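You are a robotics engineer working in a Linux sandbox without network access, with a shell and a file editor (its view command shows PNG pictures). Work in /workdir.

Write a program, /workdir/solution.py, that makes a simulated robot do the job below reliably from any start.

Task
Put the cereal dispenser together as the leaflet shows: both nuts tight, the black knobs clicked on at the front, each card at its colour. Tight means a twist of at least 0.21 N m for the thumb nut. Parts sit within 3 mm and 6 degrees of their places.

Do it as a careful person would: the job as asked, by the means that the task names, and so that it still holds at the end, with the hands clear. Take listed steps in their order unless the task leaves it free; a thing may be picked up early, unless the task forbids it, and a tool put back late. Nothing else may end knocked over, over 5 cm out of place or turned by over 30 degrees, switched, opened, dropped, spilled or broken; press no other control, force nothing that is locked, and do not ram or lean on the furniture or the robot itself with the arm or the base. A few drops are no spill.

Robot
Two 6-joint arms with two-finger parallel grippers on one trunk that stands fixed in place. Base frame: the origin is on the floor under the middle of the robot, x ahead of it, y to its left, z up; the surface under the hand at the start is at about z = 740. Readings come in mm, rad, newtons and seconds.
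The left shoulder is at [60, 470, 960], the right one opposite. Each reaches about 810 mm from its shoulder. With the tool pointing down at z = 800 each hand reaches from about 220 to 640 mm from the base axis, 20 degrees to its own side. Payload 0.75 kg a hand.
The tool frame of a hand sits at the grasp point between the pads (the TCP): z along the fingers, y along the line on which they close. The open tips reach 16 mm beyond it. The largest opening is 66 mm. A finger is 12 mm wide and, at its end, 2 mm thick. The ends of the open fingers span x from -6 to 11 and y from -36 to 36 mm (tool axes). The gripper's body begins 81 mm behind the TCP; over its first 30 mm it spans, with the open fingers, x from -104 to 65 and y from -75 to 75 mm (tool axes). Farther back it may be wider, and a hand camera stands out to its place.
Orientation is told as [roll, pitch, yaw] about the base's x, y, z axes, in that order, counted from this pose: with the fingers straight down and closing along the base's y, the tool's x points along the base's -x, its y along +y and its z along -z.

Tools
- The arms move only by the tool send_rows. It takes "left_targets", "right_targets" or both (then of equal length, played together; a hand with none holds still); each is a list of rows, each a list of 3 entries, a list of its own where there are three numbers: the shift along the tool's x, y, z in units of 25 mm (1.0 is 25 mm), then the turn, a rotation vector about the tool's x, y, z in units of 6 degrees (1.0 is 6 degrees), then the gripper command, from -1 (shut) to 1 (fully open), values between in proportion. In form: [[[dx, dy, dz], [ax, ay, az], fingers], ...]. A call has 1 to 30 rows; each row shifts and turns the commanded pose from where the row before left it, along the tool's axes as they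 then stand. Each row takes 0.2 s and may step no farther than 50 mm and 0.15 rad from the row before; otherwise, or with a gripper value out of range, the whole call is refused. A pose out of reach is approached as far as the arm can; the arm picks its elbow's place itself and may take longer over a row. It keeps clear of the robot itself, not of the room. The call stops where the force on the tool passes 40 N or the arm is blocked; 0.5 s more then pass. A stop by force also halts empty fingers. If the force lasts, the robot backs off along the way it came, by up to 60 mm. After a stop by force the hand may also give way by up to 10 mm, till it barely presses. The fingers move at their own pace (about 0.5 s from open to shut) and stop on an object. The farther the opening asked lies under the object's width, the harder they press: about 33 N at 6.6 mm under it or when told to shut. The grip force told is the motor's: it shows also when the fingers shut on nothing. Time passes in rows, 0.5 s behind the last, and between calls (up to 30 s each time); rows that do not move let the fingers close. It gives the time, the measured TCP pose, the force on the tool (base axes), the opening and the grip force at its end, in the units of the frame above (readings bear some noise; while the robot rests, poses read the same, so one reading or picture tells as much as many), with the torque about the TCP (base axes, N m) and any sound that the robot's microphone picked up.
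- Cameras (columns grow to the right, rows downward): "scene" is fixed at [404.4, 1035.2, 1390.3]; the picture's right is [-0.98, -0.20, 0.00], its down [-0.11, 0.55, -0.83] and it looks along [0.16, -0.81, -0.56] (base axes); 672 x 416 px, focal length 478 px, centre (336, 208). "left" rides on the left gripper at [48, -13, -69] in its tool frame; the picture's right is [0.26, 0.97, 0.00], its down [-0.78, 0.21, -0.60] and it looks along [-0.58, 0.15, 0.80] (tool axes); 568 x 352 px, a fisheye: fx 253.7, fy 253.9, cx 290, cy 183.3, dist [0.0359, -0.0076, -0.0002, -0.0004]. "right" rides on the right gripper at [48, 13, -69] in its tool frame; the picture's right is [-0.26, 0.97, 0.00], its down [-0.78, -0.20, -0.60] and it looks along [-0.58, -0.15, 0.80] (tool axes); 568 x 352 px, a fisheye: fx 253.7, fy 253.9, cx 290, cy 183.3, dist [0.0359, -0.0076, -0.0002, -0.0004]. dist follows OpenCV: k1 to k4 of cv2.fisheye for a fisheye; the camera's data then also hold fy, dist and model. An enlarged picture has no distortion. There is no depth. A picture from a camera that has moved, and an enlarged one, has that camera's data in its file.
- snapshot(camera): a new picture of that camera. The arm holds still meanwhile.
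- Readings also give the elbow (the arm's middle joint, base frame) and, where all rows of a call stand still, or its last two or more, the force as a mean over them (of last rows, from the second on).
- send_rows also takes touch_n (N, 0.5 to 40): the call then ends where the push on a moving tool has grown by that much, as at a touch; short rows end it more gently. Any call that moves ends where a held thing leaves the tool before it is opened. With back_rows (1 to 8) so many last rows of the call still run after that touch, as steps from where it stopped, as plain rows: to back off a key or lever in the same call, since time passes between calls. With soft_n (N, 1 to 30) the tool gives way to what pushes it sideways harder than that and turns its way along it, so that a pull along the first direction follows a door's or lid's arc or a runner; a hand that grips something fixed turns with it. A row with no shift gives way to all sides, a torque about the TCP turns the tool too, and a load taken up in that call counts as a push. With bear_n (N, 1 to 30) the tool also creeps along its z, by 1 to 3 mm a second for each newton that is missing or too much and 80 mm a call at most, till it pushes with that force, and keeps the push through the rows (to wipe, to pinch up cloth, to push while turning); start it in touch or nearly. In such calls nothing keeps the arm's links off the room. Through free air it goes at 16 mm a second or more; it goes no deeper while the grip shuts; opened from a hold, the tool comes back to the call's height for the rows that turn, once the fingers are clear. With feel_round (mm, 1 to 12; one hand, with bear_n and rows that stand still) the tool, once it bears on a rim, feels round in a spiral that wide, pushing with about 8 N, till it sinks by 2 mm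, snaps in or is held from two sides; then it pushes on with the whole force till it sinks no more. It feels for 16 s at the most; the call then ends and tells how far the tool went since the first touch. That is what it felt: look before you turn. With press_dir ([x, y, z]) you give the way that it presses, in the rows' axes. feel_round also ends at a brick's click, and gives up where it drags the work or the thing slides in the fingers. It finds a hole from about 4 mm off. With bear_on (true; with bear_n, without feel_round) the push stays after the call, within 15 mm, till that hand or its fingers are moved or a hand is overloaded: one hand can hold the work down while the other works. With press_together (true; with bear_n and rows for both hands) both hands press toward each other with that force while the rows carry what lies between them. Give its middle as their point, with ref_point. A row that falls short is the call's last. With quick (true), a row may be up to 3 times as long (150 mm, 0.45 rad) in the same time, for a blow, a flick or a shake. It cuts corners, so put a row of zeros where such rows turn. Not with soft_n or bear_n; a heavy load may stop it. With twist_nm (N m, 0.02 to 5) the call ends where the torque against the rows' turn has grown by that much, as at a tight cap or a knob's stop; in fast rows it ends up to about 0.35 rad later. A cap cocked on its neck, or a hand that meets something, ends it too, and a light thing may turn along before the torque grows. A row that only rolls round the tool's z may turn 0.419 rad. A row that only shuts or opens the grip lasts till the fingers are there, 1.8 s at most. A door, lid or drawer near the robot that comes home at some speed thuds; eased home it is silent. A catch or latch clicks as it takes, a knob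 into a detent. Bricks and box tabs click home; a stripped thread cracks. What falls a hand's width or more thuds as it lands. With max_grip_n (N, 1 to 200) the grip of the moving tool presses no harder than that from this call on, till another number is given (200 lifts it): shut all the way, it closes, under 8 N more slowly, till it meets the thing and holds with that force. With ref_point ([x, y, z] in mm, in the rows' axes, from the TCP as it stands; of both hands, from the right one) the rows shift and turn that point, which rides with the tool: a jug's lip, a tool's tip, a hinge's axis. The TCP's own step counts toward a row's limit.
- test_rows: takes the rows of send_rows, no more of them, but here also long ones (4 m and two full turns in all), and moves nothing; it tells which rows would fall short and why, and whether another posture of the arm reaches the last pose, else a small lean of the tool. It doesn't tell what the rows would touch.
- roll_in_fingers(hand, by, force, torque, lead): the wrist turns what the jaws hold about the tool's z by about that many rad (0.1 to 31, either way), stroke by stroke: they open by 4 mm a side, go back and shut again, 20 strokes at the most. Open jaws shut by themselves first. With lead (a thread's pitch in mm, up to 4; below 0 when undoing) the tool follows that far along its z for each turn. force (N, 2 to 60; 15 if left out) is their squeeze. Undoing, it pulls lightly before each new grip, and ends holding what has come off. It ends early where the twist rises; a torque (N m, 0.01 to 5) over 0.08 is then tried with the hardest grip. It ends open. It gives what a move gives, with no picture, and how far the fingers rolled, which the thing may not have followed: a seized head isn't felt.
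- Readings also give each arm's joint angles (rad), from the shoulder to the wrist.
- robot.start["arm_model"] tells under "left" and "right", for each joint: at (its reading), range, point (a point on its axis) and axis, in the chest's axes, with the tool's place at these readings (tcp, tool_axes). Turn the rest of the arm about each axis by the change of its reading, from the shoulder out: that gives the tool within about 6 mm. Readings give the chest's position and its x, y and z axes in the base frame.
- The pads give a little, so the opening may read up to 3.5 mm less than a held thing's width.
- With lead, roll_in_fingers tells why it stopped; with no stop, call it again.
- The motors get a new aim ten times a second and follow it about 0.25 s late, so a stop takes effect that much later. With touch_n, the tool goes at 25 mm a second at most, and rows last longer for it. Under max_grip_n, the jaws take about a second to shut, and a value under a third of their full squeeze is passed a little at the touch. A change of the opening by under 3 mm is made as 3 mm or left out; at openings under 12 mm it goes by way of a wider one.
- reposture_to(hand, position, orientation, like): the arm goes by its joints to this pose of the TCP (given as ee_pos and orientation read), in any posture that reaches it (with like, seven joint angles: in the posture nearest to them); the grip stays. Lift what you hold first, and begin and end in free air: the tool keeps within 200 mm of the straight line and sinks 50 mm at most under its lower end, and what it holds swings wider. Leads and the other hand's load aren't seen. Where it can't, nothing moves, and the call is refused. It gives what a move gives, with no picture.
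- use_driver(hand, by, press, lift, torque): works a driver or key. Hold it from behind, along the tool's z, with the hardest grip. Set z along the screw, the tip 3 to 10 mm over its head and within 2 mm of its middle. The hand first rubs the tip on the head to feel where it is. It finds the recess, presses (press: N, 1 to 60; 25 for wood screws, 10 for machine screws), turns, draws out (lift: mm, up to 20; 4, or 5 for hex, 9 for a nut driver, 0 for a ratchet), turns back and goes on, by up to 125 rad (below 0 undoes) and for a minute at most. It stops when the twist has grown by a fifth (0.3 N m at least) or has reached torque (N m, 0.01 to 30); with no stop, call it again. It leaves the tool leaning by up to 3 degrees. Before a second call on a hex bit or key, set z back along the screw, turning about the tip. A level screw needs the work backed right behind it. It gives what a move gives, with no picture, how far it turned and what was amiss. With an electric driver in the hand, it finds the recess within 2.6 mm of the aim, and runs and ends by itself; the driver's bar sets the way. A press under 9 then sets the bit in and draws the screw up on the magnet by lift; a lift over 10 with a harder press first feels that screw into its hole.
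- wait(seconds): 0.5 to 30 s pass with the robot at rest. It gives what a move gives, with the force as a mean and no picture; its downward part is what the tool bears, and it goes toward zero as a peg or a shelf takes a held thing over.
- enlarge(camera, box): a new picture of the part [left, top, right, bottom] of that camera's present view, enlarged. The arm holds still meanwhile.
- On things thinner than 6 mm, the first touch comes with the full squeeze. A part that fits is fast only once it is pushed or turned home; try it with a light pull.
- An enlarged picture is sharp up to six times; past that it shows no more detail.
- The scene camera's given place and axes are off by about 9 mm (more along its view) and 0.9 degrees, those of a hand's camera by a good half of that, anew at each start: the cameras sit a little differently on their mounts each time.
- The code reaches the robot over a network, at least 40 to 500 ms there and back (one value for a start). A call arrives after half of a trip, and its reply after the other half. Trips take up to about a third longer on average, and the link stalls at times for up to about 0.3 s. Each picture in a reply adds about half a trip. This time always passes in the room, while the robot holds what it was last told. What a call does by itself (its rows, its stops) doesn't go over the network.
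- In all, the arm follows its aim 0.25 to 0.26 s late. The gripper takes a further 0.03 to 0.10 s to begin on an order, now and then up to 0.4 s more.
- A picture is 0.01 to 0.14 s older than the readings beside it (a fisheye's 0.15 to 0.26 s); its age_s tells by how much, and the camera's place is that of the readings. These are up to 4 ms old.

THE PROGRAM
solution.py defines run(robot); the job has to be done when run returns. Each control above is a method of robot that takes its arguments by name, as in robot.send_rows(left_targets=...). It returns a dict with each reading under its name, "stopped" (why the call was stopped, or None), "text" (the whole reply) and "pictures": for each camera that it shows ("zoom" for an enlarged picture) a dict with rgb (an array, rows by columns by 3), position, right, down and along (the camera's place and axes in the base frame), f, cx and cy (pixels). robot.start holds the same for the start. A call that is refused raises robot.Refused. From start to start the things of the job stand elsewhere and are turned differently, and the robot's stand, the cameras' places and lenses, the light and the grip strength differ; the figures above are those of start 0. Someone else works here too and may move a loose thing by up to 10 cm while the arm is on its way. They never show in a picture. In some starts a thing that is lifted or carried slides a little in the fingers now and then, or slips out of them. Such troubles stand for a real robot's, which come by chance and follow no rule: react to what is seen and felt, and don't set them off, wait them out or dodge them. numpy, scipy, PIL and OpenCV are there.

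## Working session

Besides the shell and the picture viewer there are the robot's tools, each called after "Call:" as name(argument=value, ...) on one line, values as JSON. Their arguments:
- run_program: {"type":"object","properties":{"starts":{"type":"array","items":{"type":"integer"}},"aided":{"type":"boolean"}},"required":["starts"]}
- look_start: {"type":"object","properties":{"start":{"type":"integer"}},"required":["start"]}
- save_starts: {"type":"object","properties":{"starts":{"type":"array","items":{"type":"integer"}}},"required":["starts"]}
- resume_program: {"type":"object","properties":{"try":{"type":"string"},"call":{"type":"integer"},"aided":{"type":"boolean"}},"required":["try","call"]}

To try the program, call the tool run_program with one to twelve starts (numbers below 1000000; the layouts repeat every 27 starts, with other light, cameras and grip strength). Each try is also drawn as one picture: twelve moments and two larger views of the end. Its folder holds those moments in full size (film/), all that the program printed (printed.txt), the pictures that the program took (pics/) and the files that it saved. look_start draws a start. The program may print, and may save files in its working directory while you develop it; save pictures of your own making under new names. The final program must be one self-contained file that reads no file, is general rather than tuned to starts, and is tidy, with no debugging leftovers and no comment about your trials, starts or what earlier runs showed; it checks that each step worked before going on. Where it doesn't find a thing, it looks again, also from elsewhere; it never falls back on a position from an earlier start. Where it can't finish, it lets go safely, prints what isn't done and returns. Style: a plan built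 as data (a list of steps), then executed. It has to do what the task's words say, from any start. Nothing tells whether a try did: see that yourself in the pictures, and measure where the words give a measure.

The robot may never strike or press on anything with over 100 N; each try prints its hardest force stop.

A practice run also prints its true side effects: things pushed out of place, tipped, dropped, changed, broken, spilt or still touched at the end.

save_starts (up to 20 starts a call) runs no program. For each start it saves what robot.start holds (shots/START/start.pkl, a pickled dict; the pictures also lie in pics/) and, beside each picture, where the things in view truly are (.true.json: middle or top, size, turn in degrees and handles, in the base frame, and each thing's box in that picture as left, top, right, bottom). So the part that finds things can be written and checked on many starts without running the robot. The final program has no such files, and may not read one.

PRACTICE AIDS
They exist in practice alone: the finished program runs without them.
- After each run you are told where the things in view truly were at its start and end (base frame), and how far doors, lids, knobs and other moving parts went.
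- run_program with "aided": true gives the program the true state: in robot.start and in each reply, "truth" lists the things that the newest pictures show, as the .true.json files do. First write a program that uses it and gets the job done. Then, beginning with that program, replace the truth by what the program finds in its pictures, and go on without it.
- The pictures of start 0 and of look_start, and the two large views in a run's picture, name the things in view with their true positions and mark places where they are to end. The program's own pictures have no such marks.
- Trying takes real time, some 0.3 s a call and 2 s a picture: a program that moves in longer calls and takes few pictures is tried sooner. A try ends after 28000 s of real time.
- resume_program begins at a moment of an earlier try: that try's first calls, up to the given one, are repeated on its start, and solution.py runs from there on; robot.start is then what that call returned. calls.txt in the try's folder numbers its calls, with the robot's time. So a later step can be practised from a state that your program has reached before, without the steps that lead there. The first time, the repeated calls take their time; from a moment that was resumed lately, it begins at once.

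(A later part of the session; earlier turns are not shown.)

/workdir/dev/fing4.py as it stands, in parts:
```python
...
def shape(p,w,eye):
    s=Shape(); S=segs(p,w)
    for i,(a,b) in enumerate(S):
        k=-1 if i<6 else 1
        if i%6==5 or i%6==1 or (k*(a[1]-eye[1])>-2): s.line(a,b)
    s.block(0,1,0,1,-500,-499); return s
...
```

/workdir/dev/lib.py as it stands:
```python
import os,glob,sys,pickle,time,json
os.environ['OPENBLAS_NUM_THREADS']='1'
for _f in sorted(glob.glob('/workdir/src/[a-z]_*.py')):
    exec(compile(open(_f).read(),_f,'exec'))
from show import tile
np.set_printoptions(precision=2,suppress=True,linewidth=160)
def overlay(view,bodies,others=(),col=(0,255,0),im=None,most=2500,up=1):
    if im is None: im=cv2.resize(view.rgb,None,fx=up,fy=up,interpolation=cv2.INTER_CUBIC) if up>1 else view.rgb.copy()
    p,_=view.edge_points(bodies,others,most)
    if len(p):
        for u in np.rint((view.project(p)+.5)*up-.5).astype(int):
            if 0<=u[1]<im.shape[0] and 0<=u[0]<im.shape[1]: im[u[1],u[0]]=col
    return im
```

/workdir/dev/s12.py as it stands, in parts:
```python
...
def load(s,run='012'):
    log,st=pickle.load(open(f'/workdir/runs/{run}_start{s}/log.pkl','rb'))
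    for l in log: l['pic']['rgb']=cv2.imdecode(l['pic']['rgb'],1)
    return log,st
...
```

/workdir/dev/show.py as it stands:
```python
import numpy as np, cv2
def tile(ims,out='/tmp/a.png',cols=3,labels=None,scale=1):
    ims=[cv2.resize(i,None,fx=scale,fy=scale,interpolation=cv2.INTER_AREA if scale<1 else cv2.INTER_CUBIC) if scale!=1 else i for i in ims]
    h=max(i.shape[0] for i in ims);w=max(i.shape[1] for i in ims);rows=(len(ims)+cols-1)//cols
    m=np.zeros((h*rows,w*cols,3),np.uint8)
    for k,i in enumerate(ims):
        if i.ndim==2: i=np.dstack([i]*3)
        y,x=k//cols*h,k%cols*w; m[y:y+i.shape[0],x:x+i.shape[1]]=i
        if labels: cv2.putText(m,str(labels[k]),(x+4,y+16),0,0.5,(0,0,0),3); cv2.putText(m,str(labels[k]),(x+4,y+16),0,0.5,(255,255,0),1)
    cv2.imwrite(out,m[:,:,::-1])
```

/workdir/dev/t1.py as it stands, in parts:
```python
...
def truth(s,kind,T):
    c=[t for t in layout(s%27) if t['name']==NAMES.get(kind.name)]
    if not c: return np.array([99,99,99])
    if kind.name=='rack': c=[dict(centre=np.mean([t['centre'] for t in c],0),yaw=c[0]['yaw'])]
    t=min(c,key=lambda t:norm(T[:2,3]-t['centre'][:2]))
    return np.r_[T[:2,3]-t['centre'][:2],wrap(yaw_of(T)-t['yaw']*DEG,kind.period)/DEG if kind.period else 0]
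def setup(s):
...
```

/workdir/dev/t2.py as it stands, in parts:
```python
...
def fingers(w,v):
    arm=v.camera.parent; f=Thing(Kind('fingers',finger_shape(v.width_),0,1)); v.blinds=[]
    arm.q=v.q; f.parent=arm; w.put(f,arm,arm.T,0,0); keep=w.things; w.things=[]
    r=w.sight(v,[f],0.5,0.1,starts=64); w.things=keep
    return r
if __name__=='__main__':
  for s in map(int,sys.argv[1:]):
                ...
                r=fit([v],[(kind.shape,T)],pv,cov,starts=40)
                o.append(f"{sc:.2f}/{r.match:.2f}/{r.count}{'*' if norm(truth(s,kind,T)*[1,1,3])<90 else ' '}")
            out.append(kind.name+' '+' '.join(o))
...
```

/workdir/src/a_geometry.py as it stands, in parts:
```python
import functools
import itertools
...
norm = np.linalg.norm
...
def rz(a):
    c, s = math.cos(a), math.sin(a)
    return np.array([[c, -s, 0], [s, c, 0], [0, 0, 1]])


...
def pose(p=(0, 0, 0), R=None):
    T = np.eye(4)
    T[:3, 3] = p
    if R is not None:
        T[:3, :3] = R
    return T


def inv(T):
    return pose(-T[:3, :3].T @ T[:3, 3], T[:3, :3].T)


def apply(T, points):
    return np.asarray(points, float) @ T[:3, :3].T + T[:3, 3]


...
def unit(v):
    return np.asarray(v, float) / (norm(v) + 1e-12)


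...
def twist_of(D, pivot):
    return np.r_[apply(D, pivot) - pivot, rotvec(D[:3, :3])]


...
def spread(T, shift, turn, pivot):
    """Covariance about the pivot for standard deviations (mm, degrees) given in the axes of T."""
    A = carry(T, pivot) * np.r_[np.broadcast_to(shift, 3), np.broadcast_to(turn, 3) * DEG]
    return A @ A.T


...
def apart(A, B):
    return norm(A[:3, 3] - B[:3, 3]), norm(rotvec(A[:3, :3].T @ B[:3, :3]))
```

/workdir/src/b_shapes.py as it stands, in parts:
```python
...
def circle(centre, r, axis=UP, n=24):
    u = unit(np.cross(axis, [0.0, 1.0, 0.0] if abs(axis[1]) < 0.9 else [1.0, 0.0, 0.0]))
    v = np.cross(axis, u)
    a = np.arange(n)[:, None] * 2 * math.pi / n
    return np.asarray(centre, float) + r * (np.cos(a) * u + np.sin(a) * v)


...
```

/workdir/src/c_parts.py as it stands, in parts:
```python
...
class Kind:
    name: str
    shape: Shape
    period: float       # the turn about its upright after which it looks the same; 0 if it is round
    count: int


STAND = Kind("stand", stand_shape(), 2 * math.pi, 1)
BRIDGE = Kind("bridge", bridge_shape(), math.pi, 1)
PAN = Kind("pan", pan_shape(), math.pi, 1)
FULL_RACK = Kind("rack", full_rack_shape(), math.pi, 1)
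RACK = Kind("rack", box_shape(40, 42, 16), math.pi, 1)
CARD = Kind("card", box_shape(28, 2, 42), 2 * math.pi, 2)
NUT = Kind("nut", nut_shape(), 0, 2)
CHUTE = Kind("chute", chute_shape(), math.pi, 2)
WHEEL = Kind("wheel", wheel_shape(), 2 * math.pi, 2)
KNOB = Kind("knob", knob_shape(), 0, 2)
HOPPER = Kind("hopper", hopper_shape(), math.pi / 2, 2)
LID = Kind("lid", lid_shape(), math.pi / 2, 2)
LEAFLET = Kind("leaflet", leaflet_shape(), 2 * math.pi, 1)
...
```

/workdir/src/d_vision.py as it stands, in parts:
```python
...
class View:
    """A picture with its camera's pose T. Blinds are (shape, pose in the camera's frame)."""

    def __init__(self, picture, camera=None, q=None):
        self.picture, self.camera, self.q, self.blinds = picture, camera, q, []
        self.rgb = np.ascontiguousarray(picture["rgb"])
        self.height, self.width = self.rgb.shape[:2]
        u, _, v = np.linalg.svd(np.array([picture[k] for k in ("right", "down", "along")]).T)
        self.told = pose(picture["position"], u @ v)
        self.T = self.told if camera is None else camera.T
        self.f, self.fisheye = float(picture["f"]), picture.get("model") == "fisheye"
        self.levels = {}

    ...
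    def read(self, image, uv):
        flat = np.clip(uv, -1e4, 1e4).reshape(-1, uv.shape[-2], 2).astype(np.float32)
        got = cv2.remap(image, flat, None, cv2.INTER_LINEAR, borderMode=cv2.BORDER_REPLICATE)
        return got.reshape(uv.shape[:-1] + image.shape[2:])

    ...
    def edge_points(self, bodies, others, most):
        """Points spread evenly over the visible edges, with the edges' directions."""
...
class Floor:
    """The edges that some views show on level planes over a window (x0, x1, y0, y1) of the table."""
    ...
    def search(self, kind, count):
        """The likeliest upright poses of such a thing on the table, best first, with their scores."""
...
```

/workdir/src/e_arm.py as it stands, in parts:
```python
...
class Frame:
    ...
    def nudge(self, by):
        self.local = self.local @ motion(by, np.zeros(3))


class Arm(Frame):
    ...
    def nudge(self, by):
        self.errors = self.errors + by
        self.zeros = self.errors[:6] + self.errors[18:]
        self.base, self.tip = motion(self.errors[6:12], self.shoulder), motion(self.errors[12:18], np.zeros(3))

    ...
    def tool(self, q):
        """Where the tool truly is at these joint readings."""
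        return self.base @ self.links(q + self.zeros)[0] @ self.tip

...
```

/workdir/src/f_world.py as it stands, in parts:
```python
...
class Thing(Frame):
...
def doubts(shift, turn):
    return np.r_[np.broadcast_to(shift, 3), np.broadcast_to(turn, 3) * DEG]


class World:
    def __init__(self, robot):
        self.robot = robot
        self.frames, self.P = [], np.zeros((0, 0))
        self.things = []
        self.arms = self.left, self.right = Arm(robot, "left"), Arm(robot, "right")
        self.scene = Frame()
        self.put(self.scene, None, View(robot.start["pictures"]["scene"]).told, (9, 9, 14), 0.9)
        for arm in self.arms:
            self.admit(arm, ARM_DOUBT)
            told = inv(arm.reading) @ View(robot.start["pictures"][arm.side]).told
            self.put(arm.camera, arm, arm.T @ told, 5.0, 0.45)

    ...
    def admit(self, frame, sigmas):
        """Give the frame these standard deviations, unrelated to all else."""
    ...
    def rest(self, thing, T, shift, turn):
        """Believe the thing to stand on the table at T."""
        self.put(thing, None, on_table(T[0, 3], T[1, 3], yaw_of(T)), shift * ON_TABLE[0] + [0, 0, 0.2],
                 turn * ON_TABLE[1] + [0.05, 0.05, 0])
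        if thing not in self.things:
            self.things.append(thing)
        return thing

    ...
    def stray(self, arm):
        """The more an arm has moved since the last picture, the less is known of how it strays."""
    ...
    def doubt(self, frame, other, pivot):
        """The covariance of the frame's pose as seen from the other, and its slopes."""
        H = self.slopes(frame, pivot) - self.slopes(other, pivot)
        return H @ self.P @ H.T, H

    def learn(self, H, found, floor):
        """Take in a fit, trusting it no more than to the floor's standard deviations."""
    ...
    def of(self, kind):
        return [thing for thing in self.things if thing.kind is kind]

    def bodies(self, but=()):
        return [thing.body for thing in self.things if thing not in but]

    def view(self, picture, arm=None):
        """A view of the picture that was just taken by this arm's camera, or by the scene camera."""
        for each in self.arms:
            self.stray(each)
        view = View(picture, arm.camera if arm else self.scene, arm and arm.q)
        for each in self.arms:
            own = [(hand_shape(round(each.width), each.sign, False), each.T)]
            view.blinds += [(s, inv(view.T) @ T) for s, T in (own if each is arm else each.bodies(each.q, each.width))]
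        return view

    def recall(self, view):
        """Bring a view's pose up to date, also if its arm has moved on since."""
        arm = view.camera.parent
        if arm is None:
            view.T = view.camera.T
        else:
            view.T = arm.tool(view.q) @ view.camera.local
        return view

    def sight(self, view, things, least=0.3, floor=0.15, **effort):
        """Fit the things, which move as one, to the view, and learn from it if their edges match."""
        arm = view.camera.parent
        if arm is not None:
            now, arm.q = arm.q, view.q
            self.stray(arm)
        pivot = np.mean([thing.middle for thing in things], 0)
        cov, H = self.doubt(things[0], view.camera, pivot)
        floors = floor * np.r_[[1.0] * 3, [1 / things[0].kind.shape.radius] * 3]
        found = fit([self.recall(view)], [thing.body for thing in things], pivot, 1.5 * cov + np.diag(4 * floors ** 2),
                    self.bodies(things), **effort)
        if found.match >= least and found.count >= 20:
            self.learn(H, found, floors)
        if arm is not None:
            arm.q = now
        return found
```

```bash
cd /workdir; python - <<'EOF'
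p='src/f_world.py'; s=open(p).read()
s=s.replace("arm.T @ told, 5.0, 0.45)","arm.T @ told, (4.5, 4.5, 9), 0.45)")
a=s.index('    def sight(self')
s=s[:a]+'''    @contextlib.contextmanager
    def back_at(self, view):
        """Within this, the view's arm counts as being where it took the picture."""
        arm = view.camera.parent or self.left
        now, arm.q = arm.q, arm.q if view.q is None else view.q
        self.stray(arm)
        yield self.recall(view)
        arm.q = now

    def sight(self, view, things, least=0.3, floor=0.15, **effort):
        """Fit the things, which move as one, to the view, and learn from it if their edges match."""
        with self.back_at(view):
            pivot = np.mean([thing.middle for thing in things], 0)
            cov, H = self.doubt(things[0], view.camera, pivot)
            floors = floor * np.r_[[1.0] * 3, [1 / things[0].kind.shape.radius] * 3]
            found = fit([view], [thing.body for thing in things], pivot, 1.5 * cov + np.diag(4 * floors ** 2),
                        self.bodies(things), **effort)
            if found.match >= least and found.count >= 20:
                self.learn(H, found, floors)
        return found

    def anchor(self, view, thing, T):
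        """Take in that the view, as it is posed now, shows the thing at about T, far from where it was expected."""
        seen, before = inv(view.T) @ T, self.P
        for _ in range(4):
            with self.back_at(view):
                self.P, pivot = before.copy(), thing.middle
                info = np.diag(doubts(1.5, 0.8) ** -2)
                twist = twist_of(view.T @ seen @ inv(thing.T), pivot)
                self.learn(self.doubt(thing, view.camera, pivot)[1], Fit(None, info, info @ twist, 1, 0), np.zeros(6))
'''
open(p,'w').write(s)
p='src/a_geometry.py'; s=open(p).read()
s=s.replace("import functools","import contextlib\nimport functools")
open(p,'w').write(s)
p='src/c_parts.py'; s=open(p).read()
s=s.replace('''    count: int

''','''    count: int

    def variants(self, T):
        """The poses that the thing can't be told apart in."""
        turns = round(2 * math.pi / self.period) if self.period else 1
        return [T @ pose(R=rz(k * self.period)) for k in range(turns)]

    def footprint(self, T):
        (x0, y0, _), (x1, y1, _) = self.shape.bounds
        corners = circle((0, 0, 0), x1, n=8) if not self.period else [(x0, y0, 0), (x1, y0, 0), (x1, y1, 0), (x0, y1, 0)]
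        return apply(T, corners)[:, :2]

''')
open(p,'w').write(s)
open('src/a_geometry.py','a').write('''

def gap(a, b):
    """How far two convex polygons are apart, at least; negative if they overlap."""
    sides = np.vstack([a - np.roll(a, 1, 0), b - np.roll(b, 1, 0)])
    normals = sides[:, ::-1] * [1, -1] / norm(sides, axis=1, keepdims=True)
    p, q = a @ normals.T, b @ normals.T
    return float(np.maximum(p.min(0) - q.max(0), q.min(0) - p.max(0)).max())
''')
EOF
cd dev; cat > t3.py <<'EOF'
from t2 import *
WINDOW=(200,830,-720,620)
def spot_bridge(w,v):
    best=(0,0,None)
    for sc,T in Floor([w.recall(v)],(250,600,-400,400),4.0).search(BRIDGE,4):
        pv=T[:3,3]; ray=unit(pv-v.T[:3,3])
        cov=spread(T,(9,5,1),(4,4,2.5),pv); cov[:3,:3]+=np.outer(ray,ray)*18**2
        r=fit([v],[(BRIDGE.shape,T)],pv,cov,starts=40)
        if r.match>best[0] and r.count>150: best=(r.match,r.count,r.move@T)
    return best
def judge(w,views,kind,T,but=()):
    best=None
    for k in range({STAND:2,WHEEL:2,CHUTE:2}.get(kind,1)):
        G=T@pose(R=rz(k*kind.period/2))
        if k and kind is WHEEL: G=G@pose((0,-18.7,0))
        pv=G[:3,3]
        r=fit(views,[(kind.shape,G)],pv,spread(G,(3,3,.7),(.2,.2,200/kind.shape.radius if kind.period else 0),pv),w.bodies(but),most=250,starts=8)
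        if best is None or r.match>best[0].match: best=(r,r.move@G)
    return best
def discover(w,views,kinds,least,cell,verbose=False):
    views=[w.recall(v) for v in views]
    fl=Floor(views,WINDOW,cell,w.bodies() if w.of(LEAFLET) else ())
    for kind in kinds:
        if len(w.of(kind))>=kind.count: continue
        C=[]
        for sc,T in fl.search(kind,kind.count+4):
            if any(gap(kind.footprint(T),t.kind.footprint(t.T))<-6 for t in w.things): continue
            r,T=judge(w,views,kind,T); C.append((r.match,sc,r.count,T))
        C.sort(key=lambda c:-c[0]-c[1])
        if verbose: print('     ',kind.name,*[f"{c[1]:.2f}/{c[0]:.2f}/{c[2]}{'*' if norm(truth(S,kind,c[3])*[1,1,1])<25 else ''}" for c in C])
        for m,sc,n,T in C:
            if m>=least and n>60 and len(w.of(kind))<kind.count and not any(gap(kind.footprint(T),t.kind.footprint(t.T))<-6 for t in w.things):
                th=w.rest(Thing(kind),T,3 if len(views)>3 else 20,3); 
                best=max(views,key=lambda v:len(v.edge_points([th.body],(),700)[0]))
                w.anchor(best,th,T) if len(views)<=3 else 0
                for v in views: w.sight(v,[th],least-.1,most=300,starts=8)
                views=[w.recall(v) for v in views]
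def pipeline(s,verbose=False):
    global S; S=s
    w,scene,looks,fing=setup(s); t0=time.time()
    for v in fing: fingers(w,v)
    placed=[]; out=[]
    for side in looks:
        c=[(spot_bridge(w,v),v) for v in looks[side][:5]]
        (m,n,T),v=max(c,key=lambda c:c[0][0]+c[0][1]/3000); out.append(f'{m:.2f}')
        if m<0.65: continue
        b=(w.of(BRIDGE) or [w.rest(Thing(BRIDGE),T,60,15)])[0]
        w.anchor(v,b,min(BRIDGE.variants(T),key=lambda T:apart(T,b.T)[1])); w.sight(v,[b]); placed.append(v)
    todo=[v for v in looks['left']+looks['right'] if v not in placed]+[scene]
    for rnd in range(2):
        discover(w,placed,[STAND,LID,CHUTE,FULL_RACK,WHEEL] ,0.55,3.0,verbose)
        for v in list(todo):
            r=w.sight(v,w.things,0.5,1.5,starts=64); out.append(f'{r.match:.2f}/{r.count}')
            if r.match>=.5 and r.count>=20:
                todo.remove(v); placed.append(v)
                for t in w.things: w.sight(v,[t],.45,most=300,starts=8)
        out.append('|')
    discover(w,placed,[STAND,PAN,LID,CHUTE,FULL_RACK,WHEEL,HOPPER,KNOB,NUT],0.3,2.0,verbose)
    print(s,*out,len(placed),round(time.time()-t0,1))
    print('   ',*[f'{t.kind.name[:3]}{truth(s,t.kind,t.T).round().astype(int)}'.replace('  ',' ').replace('[ ','[') for t in w.things])
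    return w,placed
if __name__=='__main__':
    for s in map(int,sys.argv[1:]): pipeline(s,len(sys.argv)<3)
EOF
python t3.py 15;  python t3.py 0 1 4 5 > /tmp/o1 & python t3.py 10 14 22 26 29; wait; cat /tmp/o1
```

```text
      stand 0.38/0.51/358*
      lid 0.48/0.77/138* 0.32/0.57/94* 0.22/0.45/207 0.22/0.40/230
      chute 0.29/0.49/179* 0.30/0.26/118 0.26/0.25/278 0.27/0.21/256 0.26/0.18/165 0.26/0.11/285
      rack 0.28/0.31/184* 0.24/0.20/291 0.23/0.18/161
      wheel 0.30/0.43/155 0.29/0.43/159 0.30/0.29/183 0.29/0.29/135 0.29/0.27/156 0.29/0.24/139
      stand 0.42/0.48/1840* 0.21/0.23/1817
      chute 0.32/0.46/1122* 0.35/0.41/913 0.18/0.25/1012* 0.16/0.11/951 0.16/0.10/1002
      rack 0.28/0.42/678* 0.20/0.24/1223 0.20/0.19/1325
      wheel 0.30/0.53/812* 0.32/0.43/1038* 0.24/0.51/856* 0.26/0.43/1045* 0.24/0.18/873 0.24/0.17/869
      stand 0.44/0.48/1832*
      pan 0.44/0.44/1300*
      chute 0.42/0.51/1014* 0.39/0.46/1122* 0.19/0.42/1023* 0.16/0.30/1021* 0.17/0.13/471
      rack 0.31/0.45/681* 0.20/0.24/736*
      wheel 0.36/0.48/1035* 0.34/0.50/833* 0.29/0.52/802* 0.29/0.48/1038* 0.25/0.19/843
      hopper 0.26/0.37/1378* 0.26/0.26/2048* 0.13/0.13/940 0.13/0.13/1641
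      knob 0.55/0.67/455* 0.56/0.43/445 0.31/0.41/512 0.39/0.30/459
      nut 0.49/0.54/309* 0.40/0.51/224*
15 0.78 0.81 0.77/126 0.68/171 0.73/94 0.69/289 0.74/123 0.82/123 0.70/309 0.59/279 0.71/157 0.74/327 0.73/213 0.73/374 0.75/448 | | 15 17.6
    bri[-5 2 0] lid[-9 4 0] lid[-7 9 1] sta[-5 4 1] pan[-5 2 1] chu[-3 3 0] chu[-6 4 0] rac[-2 4 0] whe[-3 2 1] whe[-7 2 1] hop[-5 6 1] kno[-7 3 0] kno[26 -526  0] nut[-4 2 0] nut[-7 2 0]
10 0.82 0.84 0.72/115 0.81/271 0.54/123 0.56/421 0.57/212 0.64/236 0.61/328 0.56/257 0.81/177 0.59/398 0.61/254 0.72/239 0.74/455 | | 15 16.5
    bri[5 -1 0] lid[6 -1 -1] lid[1 -3 -1] chu[5 -1 0] rac[4 -3 0] whe[3 -1 0] sta[4 -4 0] pan[3 0 0] chu[2 -1 0] whe[6 -1 0] hop[1 -3 0] hop[6 -2 -1] kno[7 -2 0] kno[-35 -481  0] nut[6 -1 0] nut[3 -1 0]
14 0.72 0.78 0.71/202 0.61/162 0.67/36 0.73/291 0.71/125 0.81/98 0.77/182 0.64/163 0.82/172 0.67/178 0.81/40 0.85/380 0.85/468 | | 15 18.4
    bri[1 2 1] lid[-2 4 1] lid[5 3 0] sta[2 3 0] pan[-1 2 -1] chu[-1 2 1] chu[3 4 0] rac[3 2 0] whe[0 3 0] whe[3 3 0] hop[4 4 1] hop[-1 3 0] kno[-1 3 0] kno[-10 -514  0] nut[2 1 0] nut[-1 2 0]
22 0.77 0.73 0.81/152 0.79/133 0.86/130 0.73/293 0.75/181 0.56/267 0.70/357 0.00/0 0.78/119 0.59/94 0.11/34 0.77/374 0.66/256 | 0.00/0 0.10/37 | 13 15.9
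    bri[3 2 0] lid[1 1 0] sta[3 2 1] pan[4 0 1] lid[1 4 2] chu[4 1 0] chu[2 1 0] rac[6 1 0] whe[1 1 1] whe[5 1 0] hop[4 2 1] hop[3 2 0] kno[1 2 0] kno[69 -481  0] nut[4 1 0] nut[1 2 0]
26 0.64 0.78 0.78/163 0.00/0 0.00/0 0.68/137 0.66/217 0.57/17 0.85/219 0.77/147 0.79/84 0.76/116 0.80/170 0.75/30 0.66/294 0.88/525 | 0.50/193 0.00/0 0.67/17 | 13 15.7
    bri[-4 -3 0] sta[-3 -4 0] pan[-6 -2 -1] lid[-8 -6 0] lid[-2 -4 -1] chu[-8 -2 -1] chu[-3 -3 -1] rac[-8 -4 0] whe[-2 -2 -1] whe[-6 -2 -1] hop[-6 -5 -1] kno[-1 -3 0] kno[-79 -607  0] nut[-5 -2 0] nut[-3 -1 0]
29 0.86 0.84 0.78/139 0.80/124 0.62/283 0.63/317 0.36/264 0.63/250 0.54/201 0.62/289 0.63/247 0.62/217 0.53/224 0.62/397 0.69/227 | 0.43/217 | 14 13.0
    bri[2 -1 0] sta[2 -1 0] lid[1 -1 0] rac[2 -2 0] lid[1 0 0] pan[2 -2 -1] chu[1 -2 0] chu[1 -1 0] whe[2 -2 0] whe[2 -2 0] hop[1 -1 0] hop[2 -1 0] kno[2 -1 0] kno[ 4 -553  0] nut[2 -2 0] nut[2 -2 0]
0 0.82 0.82 0.69/268 0.60/354 0.77/331 0.51/60 0.57/223 0.69/352 0.72/254 0.65/109 0.70/118 0.74/375 0.63/169 0.69/263 0.63/474 | | 15 17.7
    bri[2 -7 -1] lid[-3 -13 -1] whe[5 -6 -1] lid[5 -9 0] sta[2 -11 -1] pan[3 -7 0] chu[4 -8 -1] chu[-2 -8 -1] rac[-4 -8 0] whe[-1 -6 -1] hop[-1 -10  0] hop[4 -10 -1] kno[61 -651  0] kno[6 -7 0] nut[-1 -6 0] nut[3 -6 0]
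1 0.82 0.84 0.57/146 0.74/103 0.56/438 0.61/295 0.61/125 0.65/279 0.66/296 0.67/221 0.57/354 0.65/401 0.67/213 0.76/364 0.70/280 | | 15 15.2
    bri[0 -3 0] sta[1 -4 -1] lid[4 -5 -1] chu[-2 -3 0] lid[-5 -4 0] pan[1 -2 0] chu[2 -5 -1] rac[-4 -4 0] whe[-1 -3 -1] whe[19  8 179] hop[-2 -6 -1] hop[0 -6 0] kno[3 -3 0] kno[23 -524  0] nut[2 -2 0] nut[-1 -2 0]
4 0.75 0.83 0.72/130 0.74/154 0.74/276 0.76/344 0.52/265 0.31/80 0.72/348 0.46/115 0.40/95 0.66/319 0.41/140 0.75/285 0.73/319 | 0.31/79 0.44/116 0.46/100 0.43/137 | 11 14.9
    bri[1 4 0] lid[0 5 1] sta[2 5 0] pan[0 6 0] lid[3 3 0] chu[1 5 0] chu[2 4 0] rac[2 3 0] whe[2 4 0] whe[1 5 0] hop[3 3 -1] kno[0 5 0] kno[26 -632  0] nut[1 5 0] nut[2 5 0]
5 0.79 0.81 0.68/13 0.00/0 0.51/87 0.73/204 0.82/146 0.85/254 0.75/138 0.67/223 0.80/171 0.74/227 0.73/237 0.88/161 0.84/502 | 0.60/247 0.56/230 | 15 16.6
    bri[0 -2 0] lid[-2 -2 0] sta[1 -3 0] chu[0 -1 0] chu[1 -3 0] pan[-1 -1 0] lid[2 -3 0] rac[0 -2 0] whe[1 -2 0] whe[0 -2 -1] hop[-1 -3 0] hop[0 -3 0] kno[1 -3 0] kno[ 1 -454  0] nut[1 -2 0] nut[-1 -1 0]
```

```bash
cd /workdir; python - <<'EOF'
p='src/f_world.py'; s=open(p).read()
a=s.index('    def recall(self'); b=s.index('    @contextlib')
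s=s[:a]+'''    def recall(self, view):
        """Bring a view's pose up to date, also if its arm has moved on since."""
        arm = view.camera.parent
        view.T = view.camera.T if arm is None else arm.tool(view.q + view.stray - arm.errors[18:]) @ view.camera.local
        return view

'''+s[b:]
s=s.replace('''        self.stray(arm)
        yield self.recall(view)
        arm.q = now''','''        self.stray(arm)
        view.stray = arm.errors[18:]
        yield self.recall(view)
        view.stray, arm.q = arm.errors[18:], now''')
s=s.replace("view = View(picture, arm.camera if arm else self.scene, arm and arm.q)","view = View(picture, arm.camera if arm else self.scene)\n        if arm:\n            view.q, view.stray = arm.q, arm.errors[18:]")
open(p,'w').write(s)
p='src/d_vision.py'; s=open(p).read()
s=s.replace('''camera=None, q=None):
        self.picture, self.camera, self.q, self.blinds = picture, camera, q, []''','''camera=None):
        self.picture, self.camera, self.blinds = picture, camera, []
        self.q = self.stray = None''')
open(p,'w').write(s)
EOF
cd dev; python - <<'EOF'
s=open('t3.py').read()
s=s.replace("""    discover(w,placed,[STAND,PAN,LID,CHUTE,FULL_RACK,WHEEL,HOPPER,KNOB,NUT],0.3,2.0,verbose)
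""","""    discover(w,placed,[STAND,PAN,LID,CHUTE,FULL_RACK,WHEEL],0.4,3.0,verbose)
    for arm in w.arms:
        arm.nudge(np.r_[np.zeros(6),-arm.errors[6:]]); w.admit(arm,np.r_[[.8*DEG]*6,ARM_DOUBT[6:]])
    w.admit(w.scene,doubts(10,.6))
    for t in w.things: w.rest(t,t.T,3,1)
    out.append('||')
    for v in placed+todo:
        r=w.sight(v,w.things,0.45,1.5,starts=32)
        m=[w.sight(v,[t],.45,most=300,starts=8) for t in w.things] if r.match>.45 else [r]
        out.append(f'{r.match:.2f}/{sum(x.match*x.count for x in m)/(1+sum(x.count for x in m)):.2f}')
        if r.match>.45 and v in todo: placed.append(v)
    discover(w,placed,[STAND,PAN,LID,CHUTE,FULL_RACK,WHEEL,HOPPER,KNOB,NUT],0.2,2.0,verbose)
    pickle.dump((w.things,[(v.picture,w.recall(v).T,v.blinds) for v in placed]),open(f'/tmp/cal{s}.pkl','wb'))
""").replace("print(s,*out,len","print(s,*out[out.index('||'):],len")
open('t3.py','w').write(s)
EOF
python t3.py 15;  python t3.py 0 1 4 5 > /tmp/o1 & python t3.py 10 14 22 26 29; wait; cat /tmp/o1
```

```text
      stand 0.38/0.51/358*
      lid 0.48/0.77/138* 0.32/0.57/94* 0.22/0.46/207 0.22/0.40/230
      chute 0.29/0.49/179* 0.30/0.26/118 0.26/0.25/278 0.27/0.21/256 0.26/0.17/166 0.26/0.11/285
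      rack 0.28/0.29/186* 0.24/0.20/291 0.23/0.17/164
      wheel 0.29/0.43/155 0.29/0.43/159 0.29/0.29/135 0.30/0.29/183 0.29/0.27/152 0.29/0.24/139
      stand 0.44/0.51/1833* 0.23/0.25/1860
      chute 0.35/0.44/1036* 0.33/0.46/1115* 0.22/0.44/1034* 0.16/0.14/1013 0.16/0.10/1007
      rack 0.29/0.46/680* 0.21/0.24/1237 0.21/0.23/744*
      wheel 0.30/0.52/816* 0.33/0.47/1040* 0.24/0.51/850* 0.27/0.46/1043* 0.24/0.22/551 0.24/0.19/882
      stand 0.44/0.51/1833* 0.23/0.25/1860
      pan 0.39/0.42/1300*
      chute 0.36/0.47/1030* 0.33/0.46/1122* 0.20/0.31/1018* 0.16/0.18/885 0.16/0.10/1010
      rack 0.29/0.46/681* 0.23/0.25/735*
      wheel 0.30/0.53/785* 0.32/0.49/1036* 0.24/0.53/780* 0.27/0.48/1037* 0.24/0.19/854 0.24/0.18/864
      hopper 0.26/0.37/1380* 0.26/0.32/2008* 0.13/0.14/952
      knob 0.55/0.64/512 0.55/0.64/456* 0.27/0.42/534 0.39/0.30/457
      nut 0.49/0.54/308* 0.43/0.52/225*
15 || 0.61/0.63 0.60/0.62 0.58/0.64 0.54/0.55 0.73/0.72 0.52/0.54 0.39/0.39 0.63/0.56 0.56/0.55 0.53/0.54 0.58/0.55 0.56/0.59 0.49/0.54 0.51/0.58 0.65/0.64 15 18.7
    bri[-5 2 0] lid[-9 4 0] lid[-3 6 1] sta[-5 4 1] pan[-5 3 1] chu[-2 2 0] chu[-7 4 0] rac[-1 3 0] whe[-7 2 1] whe[-3 2 1] hop[-3 5 1] hop[-8 2 2] kno[27 -527  0] kno[-7 3 0] nut[-3 1 0] nut[-7 2 0]
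10 || 0.61/0.63 0.63/0.67 0.60/0.63 0.75/0.76 0.59/0.62 0.52/0.54 0.50/0.59 0.57/0.61 0.55/0.57 0.53/0.58 0.71/0.65 0.59/0.59 0.58/0.59 0.62/0.61 0.66/0.66 15 15.7
    bri[4 -2 -1] lid[6 -2 -1] lid[0 -2 -1] chu[5 -2 0] rac[2 -3 0] whe[2 -2 -1] chu[1 -1 0] sta[3 -4 0] pan[2 0 0] whe[6 -2 0] hop[0 -3 0] hop[6 -3 -1] kno[6 -3 0] kno[-36 -481  0] nut[5 -1 0] nut[2 -1 0]
14 || 0.53/0.57 0.53/0.59 0.49/0.52 0.49/0.51 0.53/0.52 0.57/0.57 0.51/0.50 0.61/0.65 0.57/0.55 0.54/0.59 0.60/0.61 0.53/0.52 0.56/0.60 0.71/0.72 0.61/0.66 15 17.4
    bri[1 3 1] lid[-3 5 1] lid[4 4 0] sta[2 4 0] pan[-1 2 0] chu[-1 2 1] chu[3 4 0] rac[4 2 0] whe[3 3 0] whe[0 3 0] hop[4 4 1] hop[0 4 0] kno[-1 3 0] kno[-9 -514  0] nut[2 2 0] nut[-1 2 0]
22 || 0.49/0.65 0.55/0.60 0.56/0.60 0.63/0.61 0.56/0.59 0.62/0.60 0.44/0.44 0.53/0.59 0.57/0.57 0.52/0.57 0.51/0.55 0.59/0.62 0.52/0.59 0.58/0.56 0.51/0.53 15 15.8
    bri[3 1 0] lid[0 2 0] sta[4 2 1] pan[2 1 1] lid[2 3 1] chu[4 0 0] chu[0 3 1] rac[6 0 1] whe[4 0 0] whe[1 1 1] hop[4 2 1] hop[1 3 0] kno[0 2 0] kno[69 -481  0] nut[4 0 0] nut[2 1 0]
26 || 0.58/0.61 0.57/0.60 0.57/0.58 0.57/0.56 0.60/0.55 0.54/0.55 0.59/0.60 0.60/0.58 0.60/0.59 0.60/0.61 0.58/0.62 0.67/0.69 0.53/0.54 0.65/0.61 0.55/0.59 15 16.0
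    bri[-5 -3 0] sta[-4 -3 0] pan[-6 -2 -1] lid[-8 -5 0] lid[-3 -3 -1] chu[-8 -2 -1] chu[-4 -2 0] rac[-7 -3 0] whe[-6 -2 -1] whe[-3 -2 -1] hop[-6 -4 -1] hop[-3 -3 0] kno[-2 -3 0] kno[-79 -607  0] nut[-5 -2 0] nut[-3 -1 0]
29 || 0.59/0.65 0.57/0.61 0.67/0.68 0.65/0.65 0.57/0.57 0.59/0.57 0.58/0.61 0.53/0.56 0.57/0.58 0.59/0.60 0.54/0.57 0.51/0.54 0.57/0.56 0.62/0.64 0.46/0.56 15 14.4
    bri[1 -1 0] sta[1 -2 0] lid[0 -2 0] rac[2 -1 0] lid[0 0 1] pan[3 1 0] chu[0 -2 0] chu[0 -1 0] whe[1 -1 0] whe[1 -2 0] hop[0 -1 0] hop[1 -1 0] kno[1 -1 0] kno[ 4 -553  0] nut[2 -2 0] nut[1 -1 0]
0 || 0.59/0.60 0.57/0.61 0.55/0.57 0.58/0.58 0.61/0.59 0.60/0.57 0.53/0.55 0.58/0.54 0.59/0.61 0.56/0.56 0.62/0.63 0.65/0.62 0.56/0.57 0.57/0.59 0.52/0.58 15 18.9
    bri[2 -7 -1] lid[-3 -12 -1] whe[5 -6 -1] lid[4 -10  0] sta[3 -10 -1] pan[2 -6 0] chu[-1 -8 -1] chu[4 -8 -1] rac[-4 -7 0] whe[-1 -6 -1] hop[-1 -9 0] hop[4 -9 -1] kno[61 -650  0] kno[6 -7 0] nut[4 -6 0] nut[-1 -6 0]
1 || 0.58/0.60 0.61/0.63 0.50/0.56 0.55/0.56 0.55/0.57 0.53/0.55 0.50/0.52 0.65/0.65 0.58/0.60 0.61/0.64 0.60/0.57 0.62/0.62 0.59/0.60 0.64/0.67 0.56/0.62 15 14.9
    bri[0 -4 0] sta[2 -4 -1] lid[5 -5 -1] chu[-2 -3 0] lid[-5 -5 0] pan[4 -3 0] chu[3 -4 0] rac[-4 -4 0] whe[-1 -3 -1] whe[19  8 179] hop[-2 -6 -1] hop[0 -6 0] kno[23 -524  0] kno[3 -3 0] nut[2 -2 0] nut[-1 -1 0]
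4 || 0.59/0.60 0.54/0.56 0.65/0.68 0.73/0.74 0.48/0.51 0.53/0.55 0.43/0.42 0.52/0.53 0.50/0.51 0.51/0.54 0.60/0.60 0.67/0.48 0.41/0.41 0.43/0.42 0.42/0.42 12 15.7
    bri[2 4 0] lid[0 5 1] pan[1 4 0] lid[4 3 0] chu[1 5 0] chu[3 3 0] rac[3 3 0] whe[3 4 0] whe[2 5 0] sta[3 4 0] hop[3 3 -1] hop[1 6 0] kno[27 -632  0] kno[1 4 0] nut[1 4 0] nut[3 3 0]
5 || 0.60/0.66 0.58/0.64 0.63/0.60 0.58/0.59 0.57/0.64 0.72/0.69 0.54/0.60 0.58/0.58 0.57/0.63 0.56/0.59 0.64/0.63 0.65/0.66 0.69/0.68 0.66/0.70 0.54/0.58 15 16.9
    bri[0 -2 0] lid[-2 -2 0] sta[1 -3 0] chu[0 -2 0] chu[1 -2 -1] pan[-2 -2 0] lid[2 -2 0] rac[0 -3 0] whe[1 -2 0] whe[0 -2 0] hop[0 -3 -1] hop[1 -2 0] kno[1 -2 0] kno[ 1 -455  0] nut[1 -1 0] nut[-1 -2 0]
```

```bash
cd /workdir/dev; cat > t4.py <<'EOF'
from lib import *
def cal(s):
    things,vs=pickle.load(open(f'/tmp/cal{s}.pkl','rb')); V=[]
    for p,T,b in vs: v=View(p); v.T=T; v.blinds=b; V.append(v)
    return things,V
if __name__=='__main__':
    ims=[]
    for s in (15,14):
        things,V=cal(s); v=[v for v in V if not v.fisheye][0]
        im=overlay(v,[t.body for t in things],most=5000)
        for kind,win in((LEAFLET,(550,760,100,520)),(DESK,(480,700,-160,160))):
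            pass
        ims.append(im[100:1000,100:1600] if s==15 else im[100:1000,100:1600])
    tile(ims,'/tmp/a.png',1)
EOF
python t4.py
```

```text
(no output)
```

View /tmp/a.png

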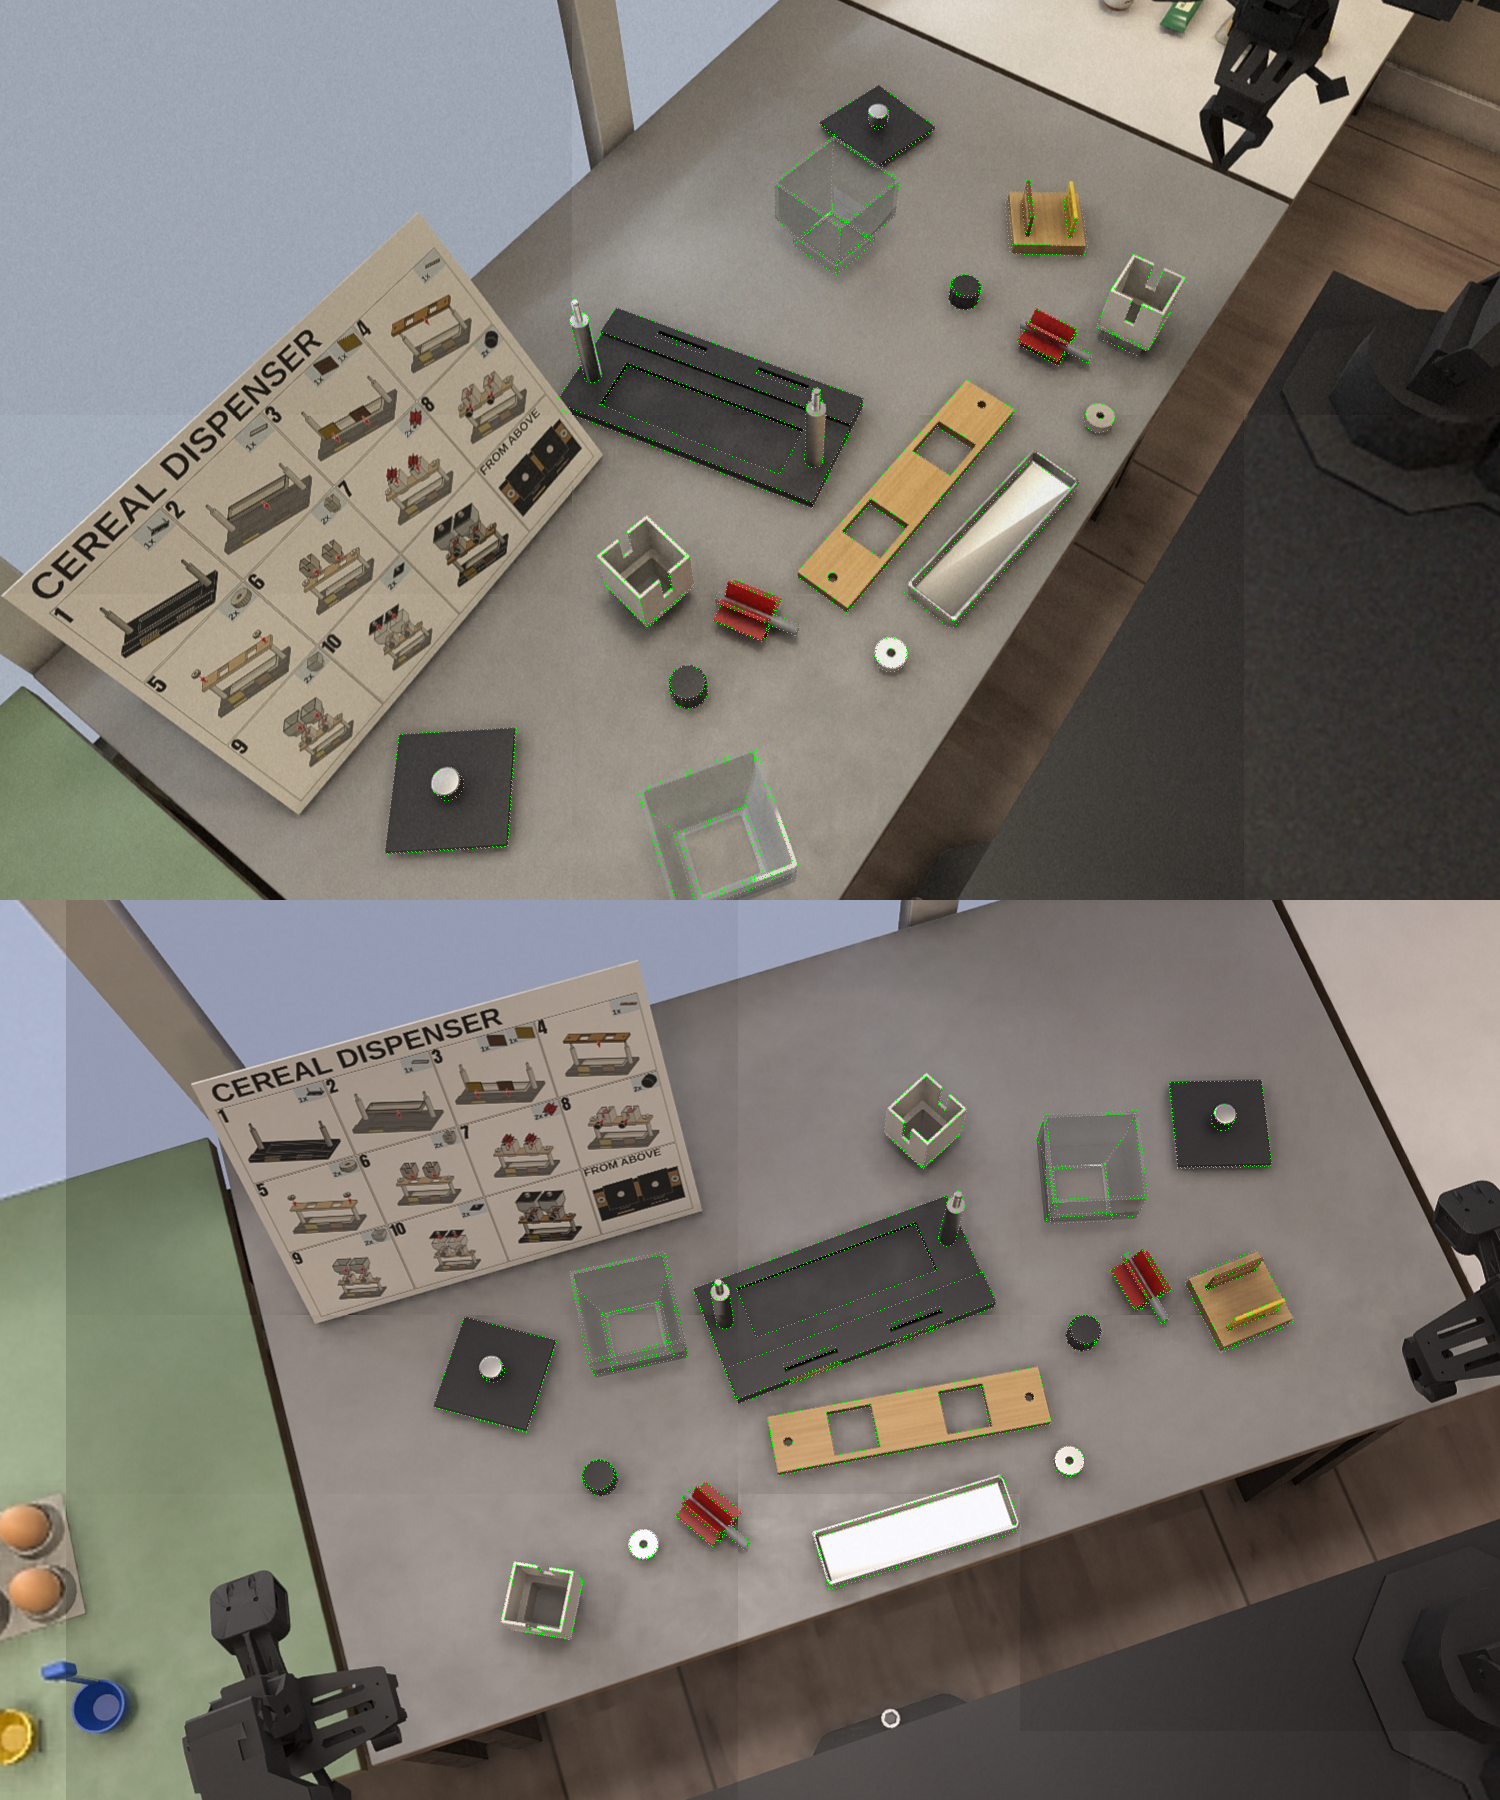

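```bash
cd /workdir/dev; cat > t5.py <<'EOF'
from t4 import *
def ray(v,u,w): 
    p=v.picture; return v.T[:3,:3]@[(u+100-p['cx'])/v.f,(w+100-p['cy'])/v.f,1]
def hit(v,uv,n=UP,d=TABLE):
    r=ray(v,*uv); o=v.T[:3,3]; return o+r*(d-n@o)/(n@r)
for s,TL,TR,BR,BL,tab in((15,(2,597),(418,212),(603,455),(298,812),[(1290,207),(35,675),(850,890),(290,895),(800,8),(470,275)]),(14,(192,183),(638,61),(702,312),(315,423),[(374,865),(220,240),(1440,510),(1275,5),(1000,0)])):
    things,V=cal(s); v=[v for v in V if not v.fisheye][0]
    a,b=hit(v,BL),hit(v,BR); u=unit(b-a); F=pose((a+b)/2,rz(math.atan2(u[1],u[0])))
    print(s,a,b,norm(a-b),[apply(inv(F),hit(v,t,u,u@c)) for t,c in((TL,a),(TR,b))])
    print('  table in leaflet frame',[apply(inv(F),hit(v,t))[:2] for t in tab])
EOF
python t5.py
```

```text
15 [657.7  380.36 740.  ] [679.55 -39.68 740.  ] 420.60536285282035 [array([-210.3 ,  -37.35,  476.86]), array([210.3 , 153.99, 259.38])]
  table in leaflet frame [array([ 912.46, -464.04]), array([-249.56,  286.02]), array([ -12.86, -424.89]), array([-261.95,  -42.96]), array([901.41, 204.6 ]), array([317.  , 267.01])]
14 [756.09 483.43 740.  ] [749.32  62.61 740.  ] 420.87604183127735 [array([-210.44,  150.12,  262.96]), array([210.44, 162.07, 244.81])]
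  table in leaflet frame [array([-248.82, -454.99]), array([-265.68,  235.52]), array([ 871.91, -433.29]), array([936.92, 167.49]), array([640.75, 266.46])]
```

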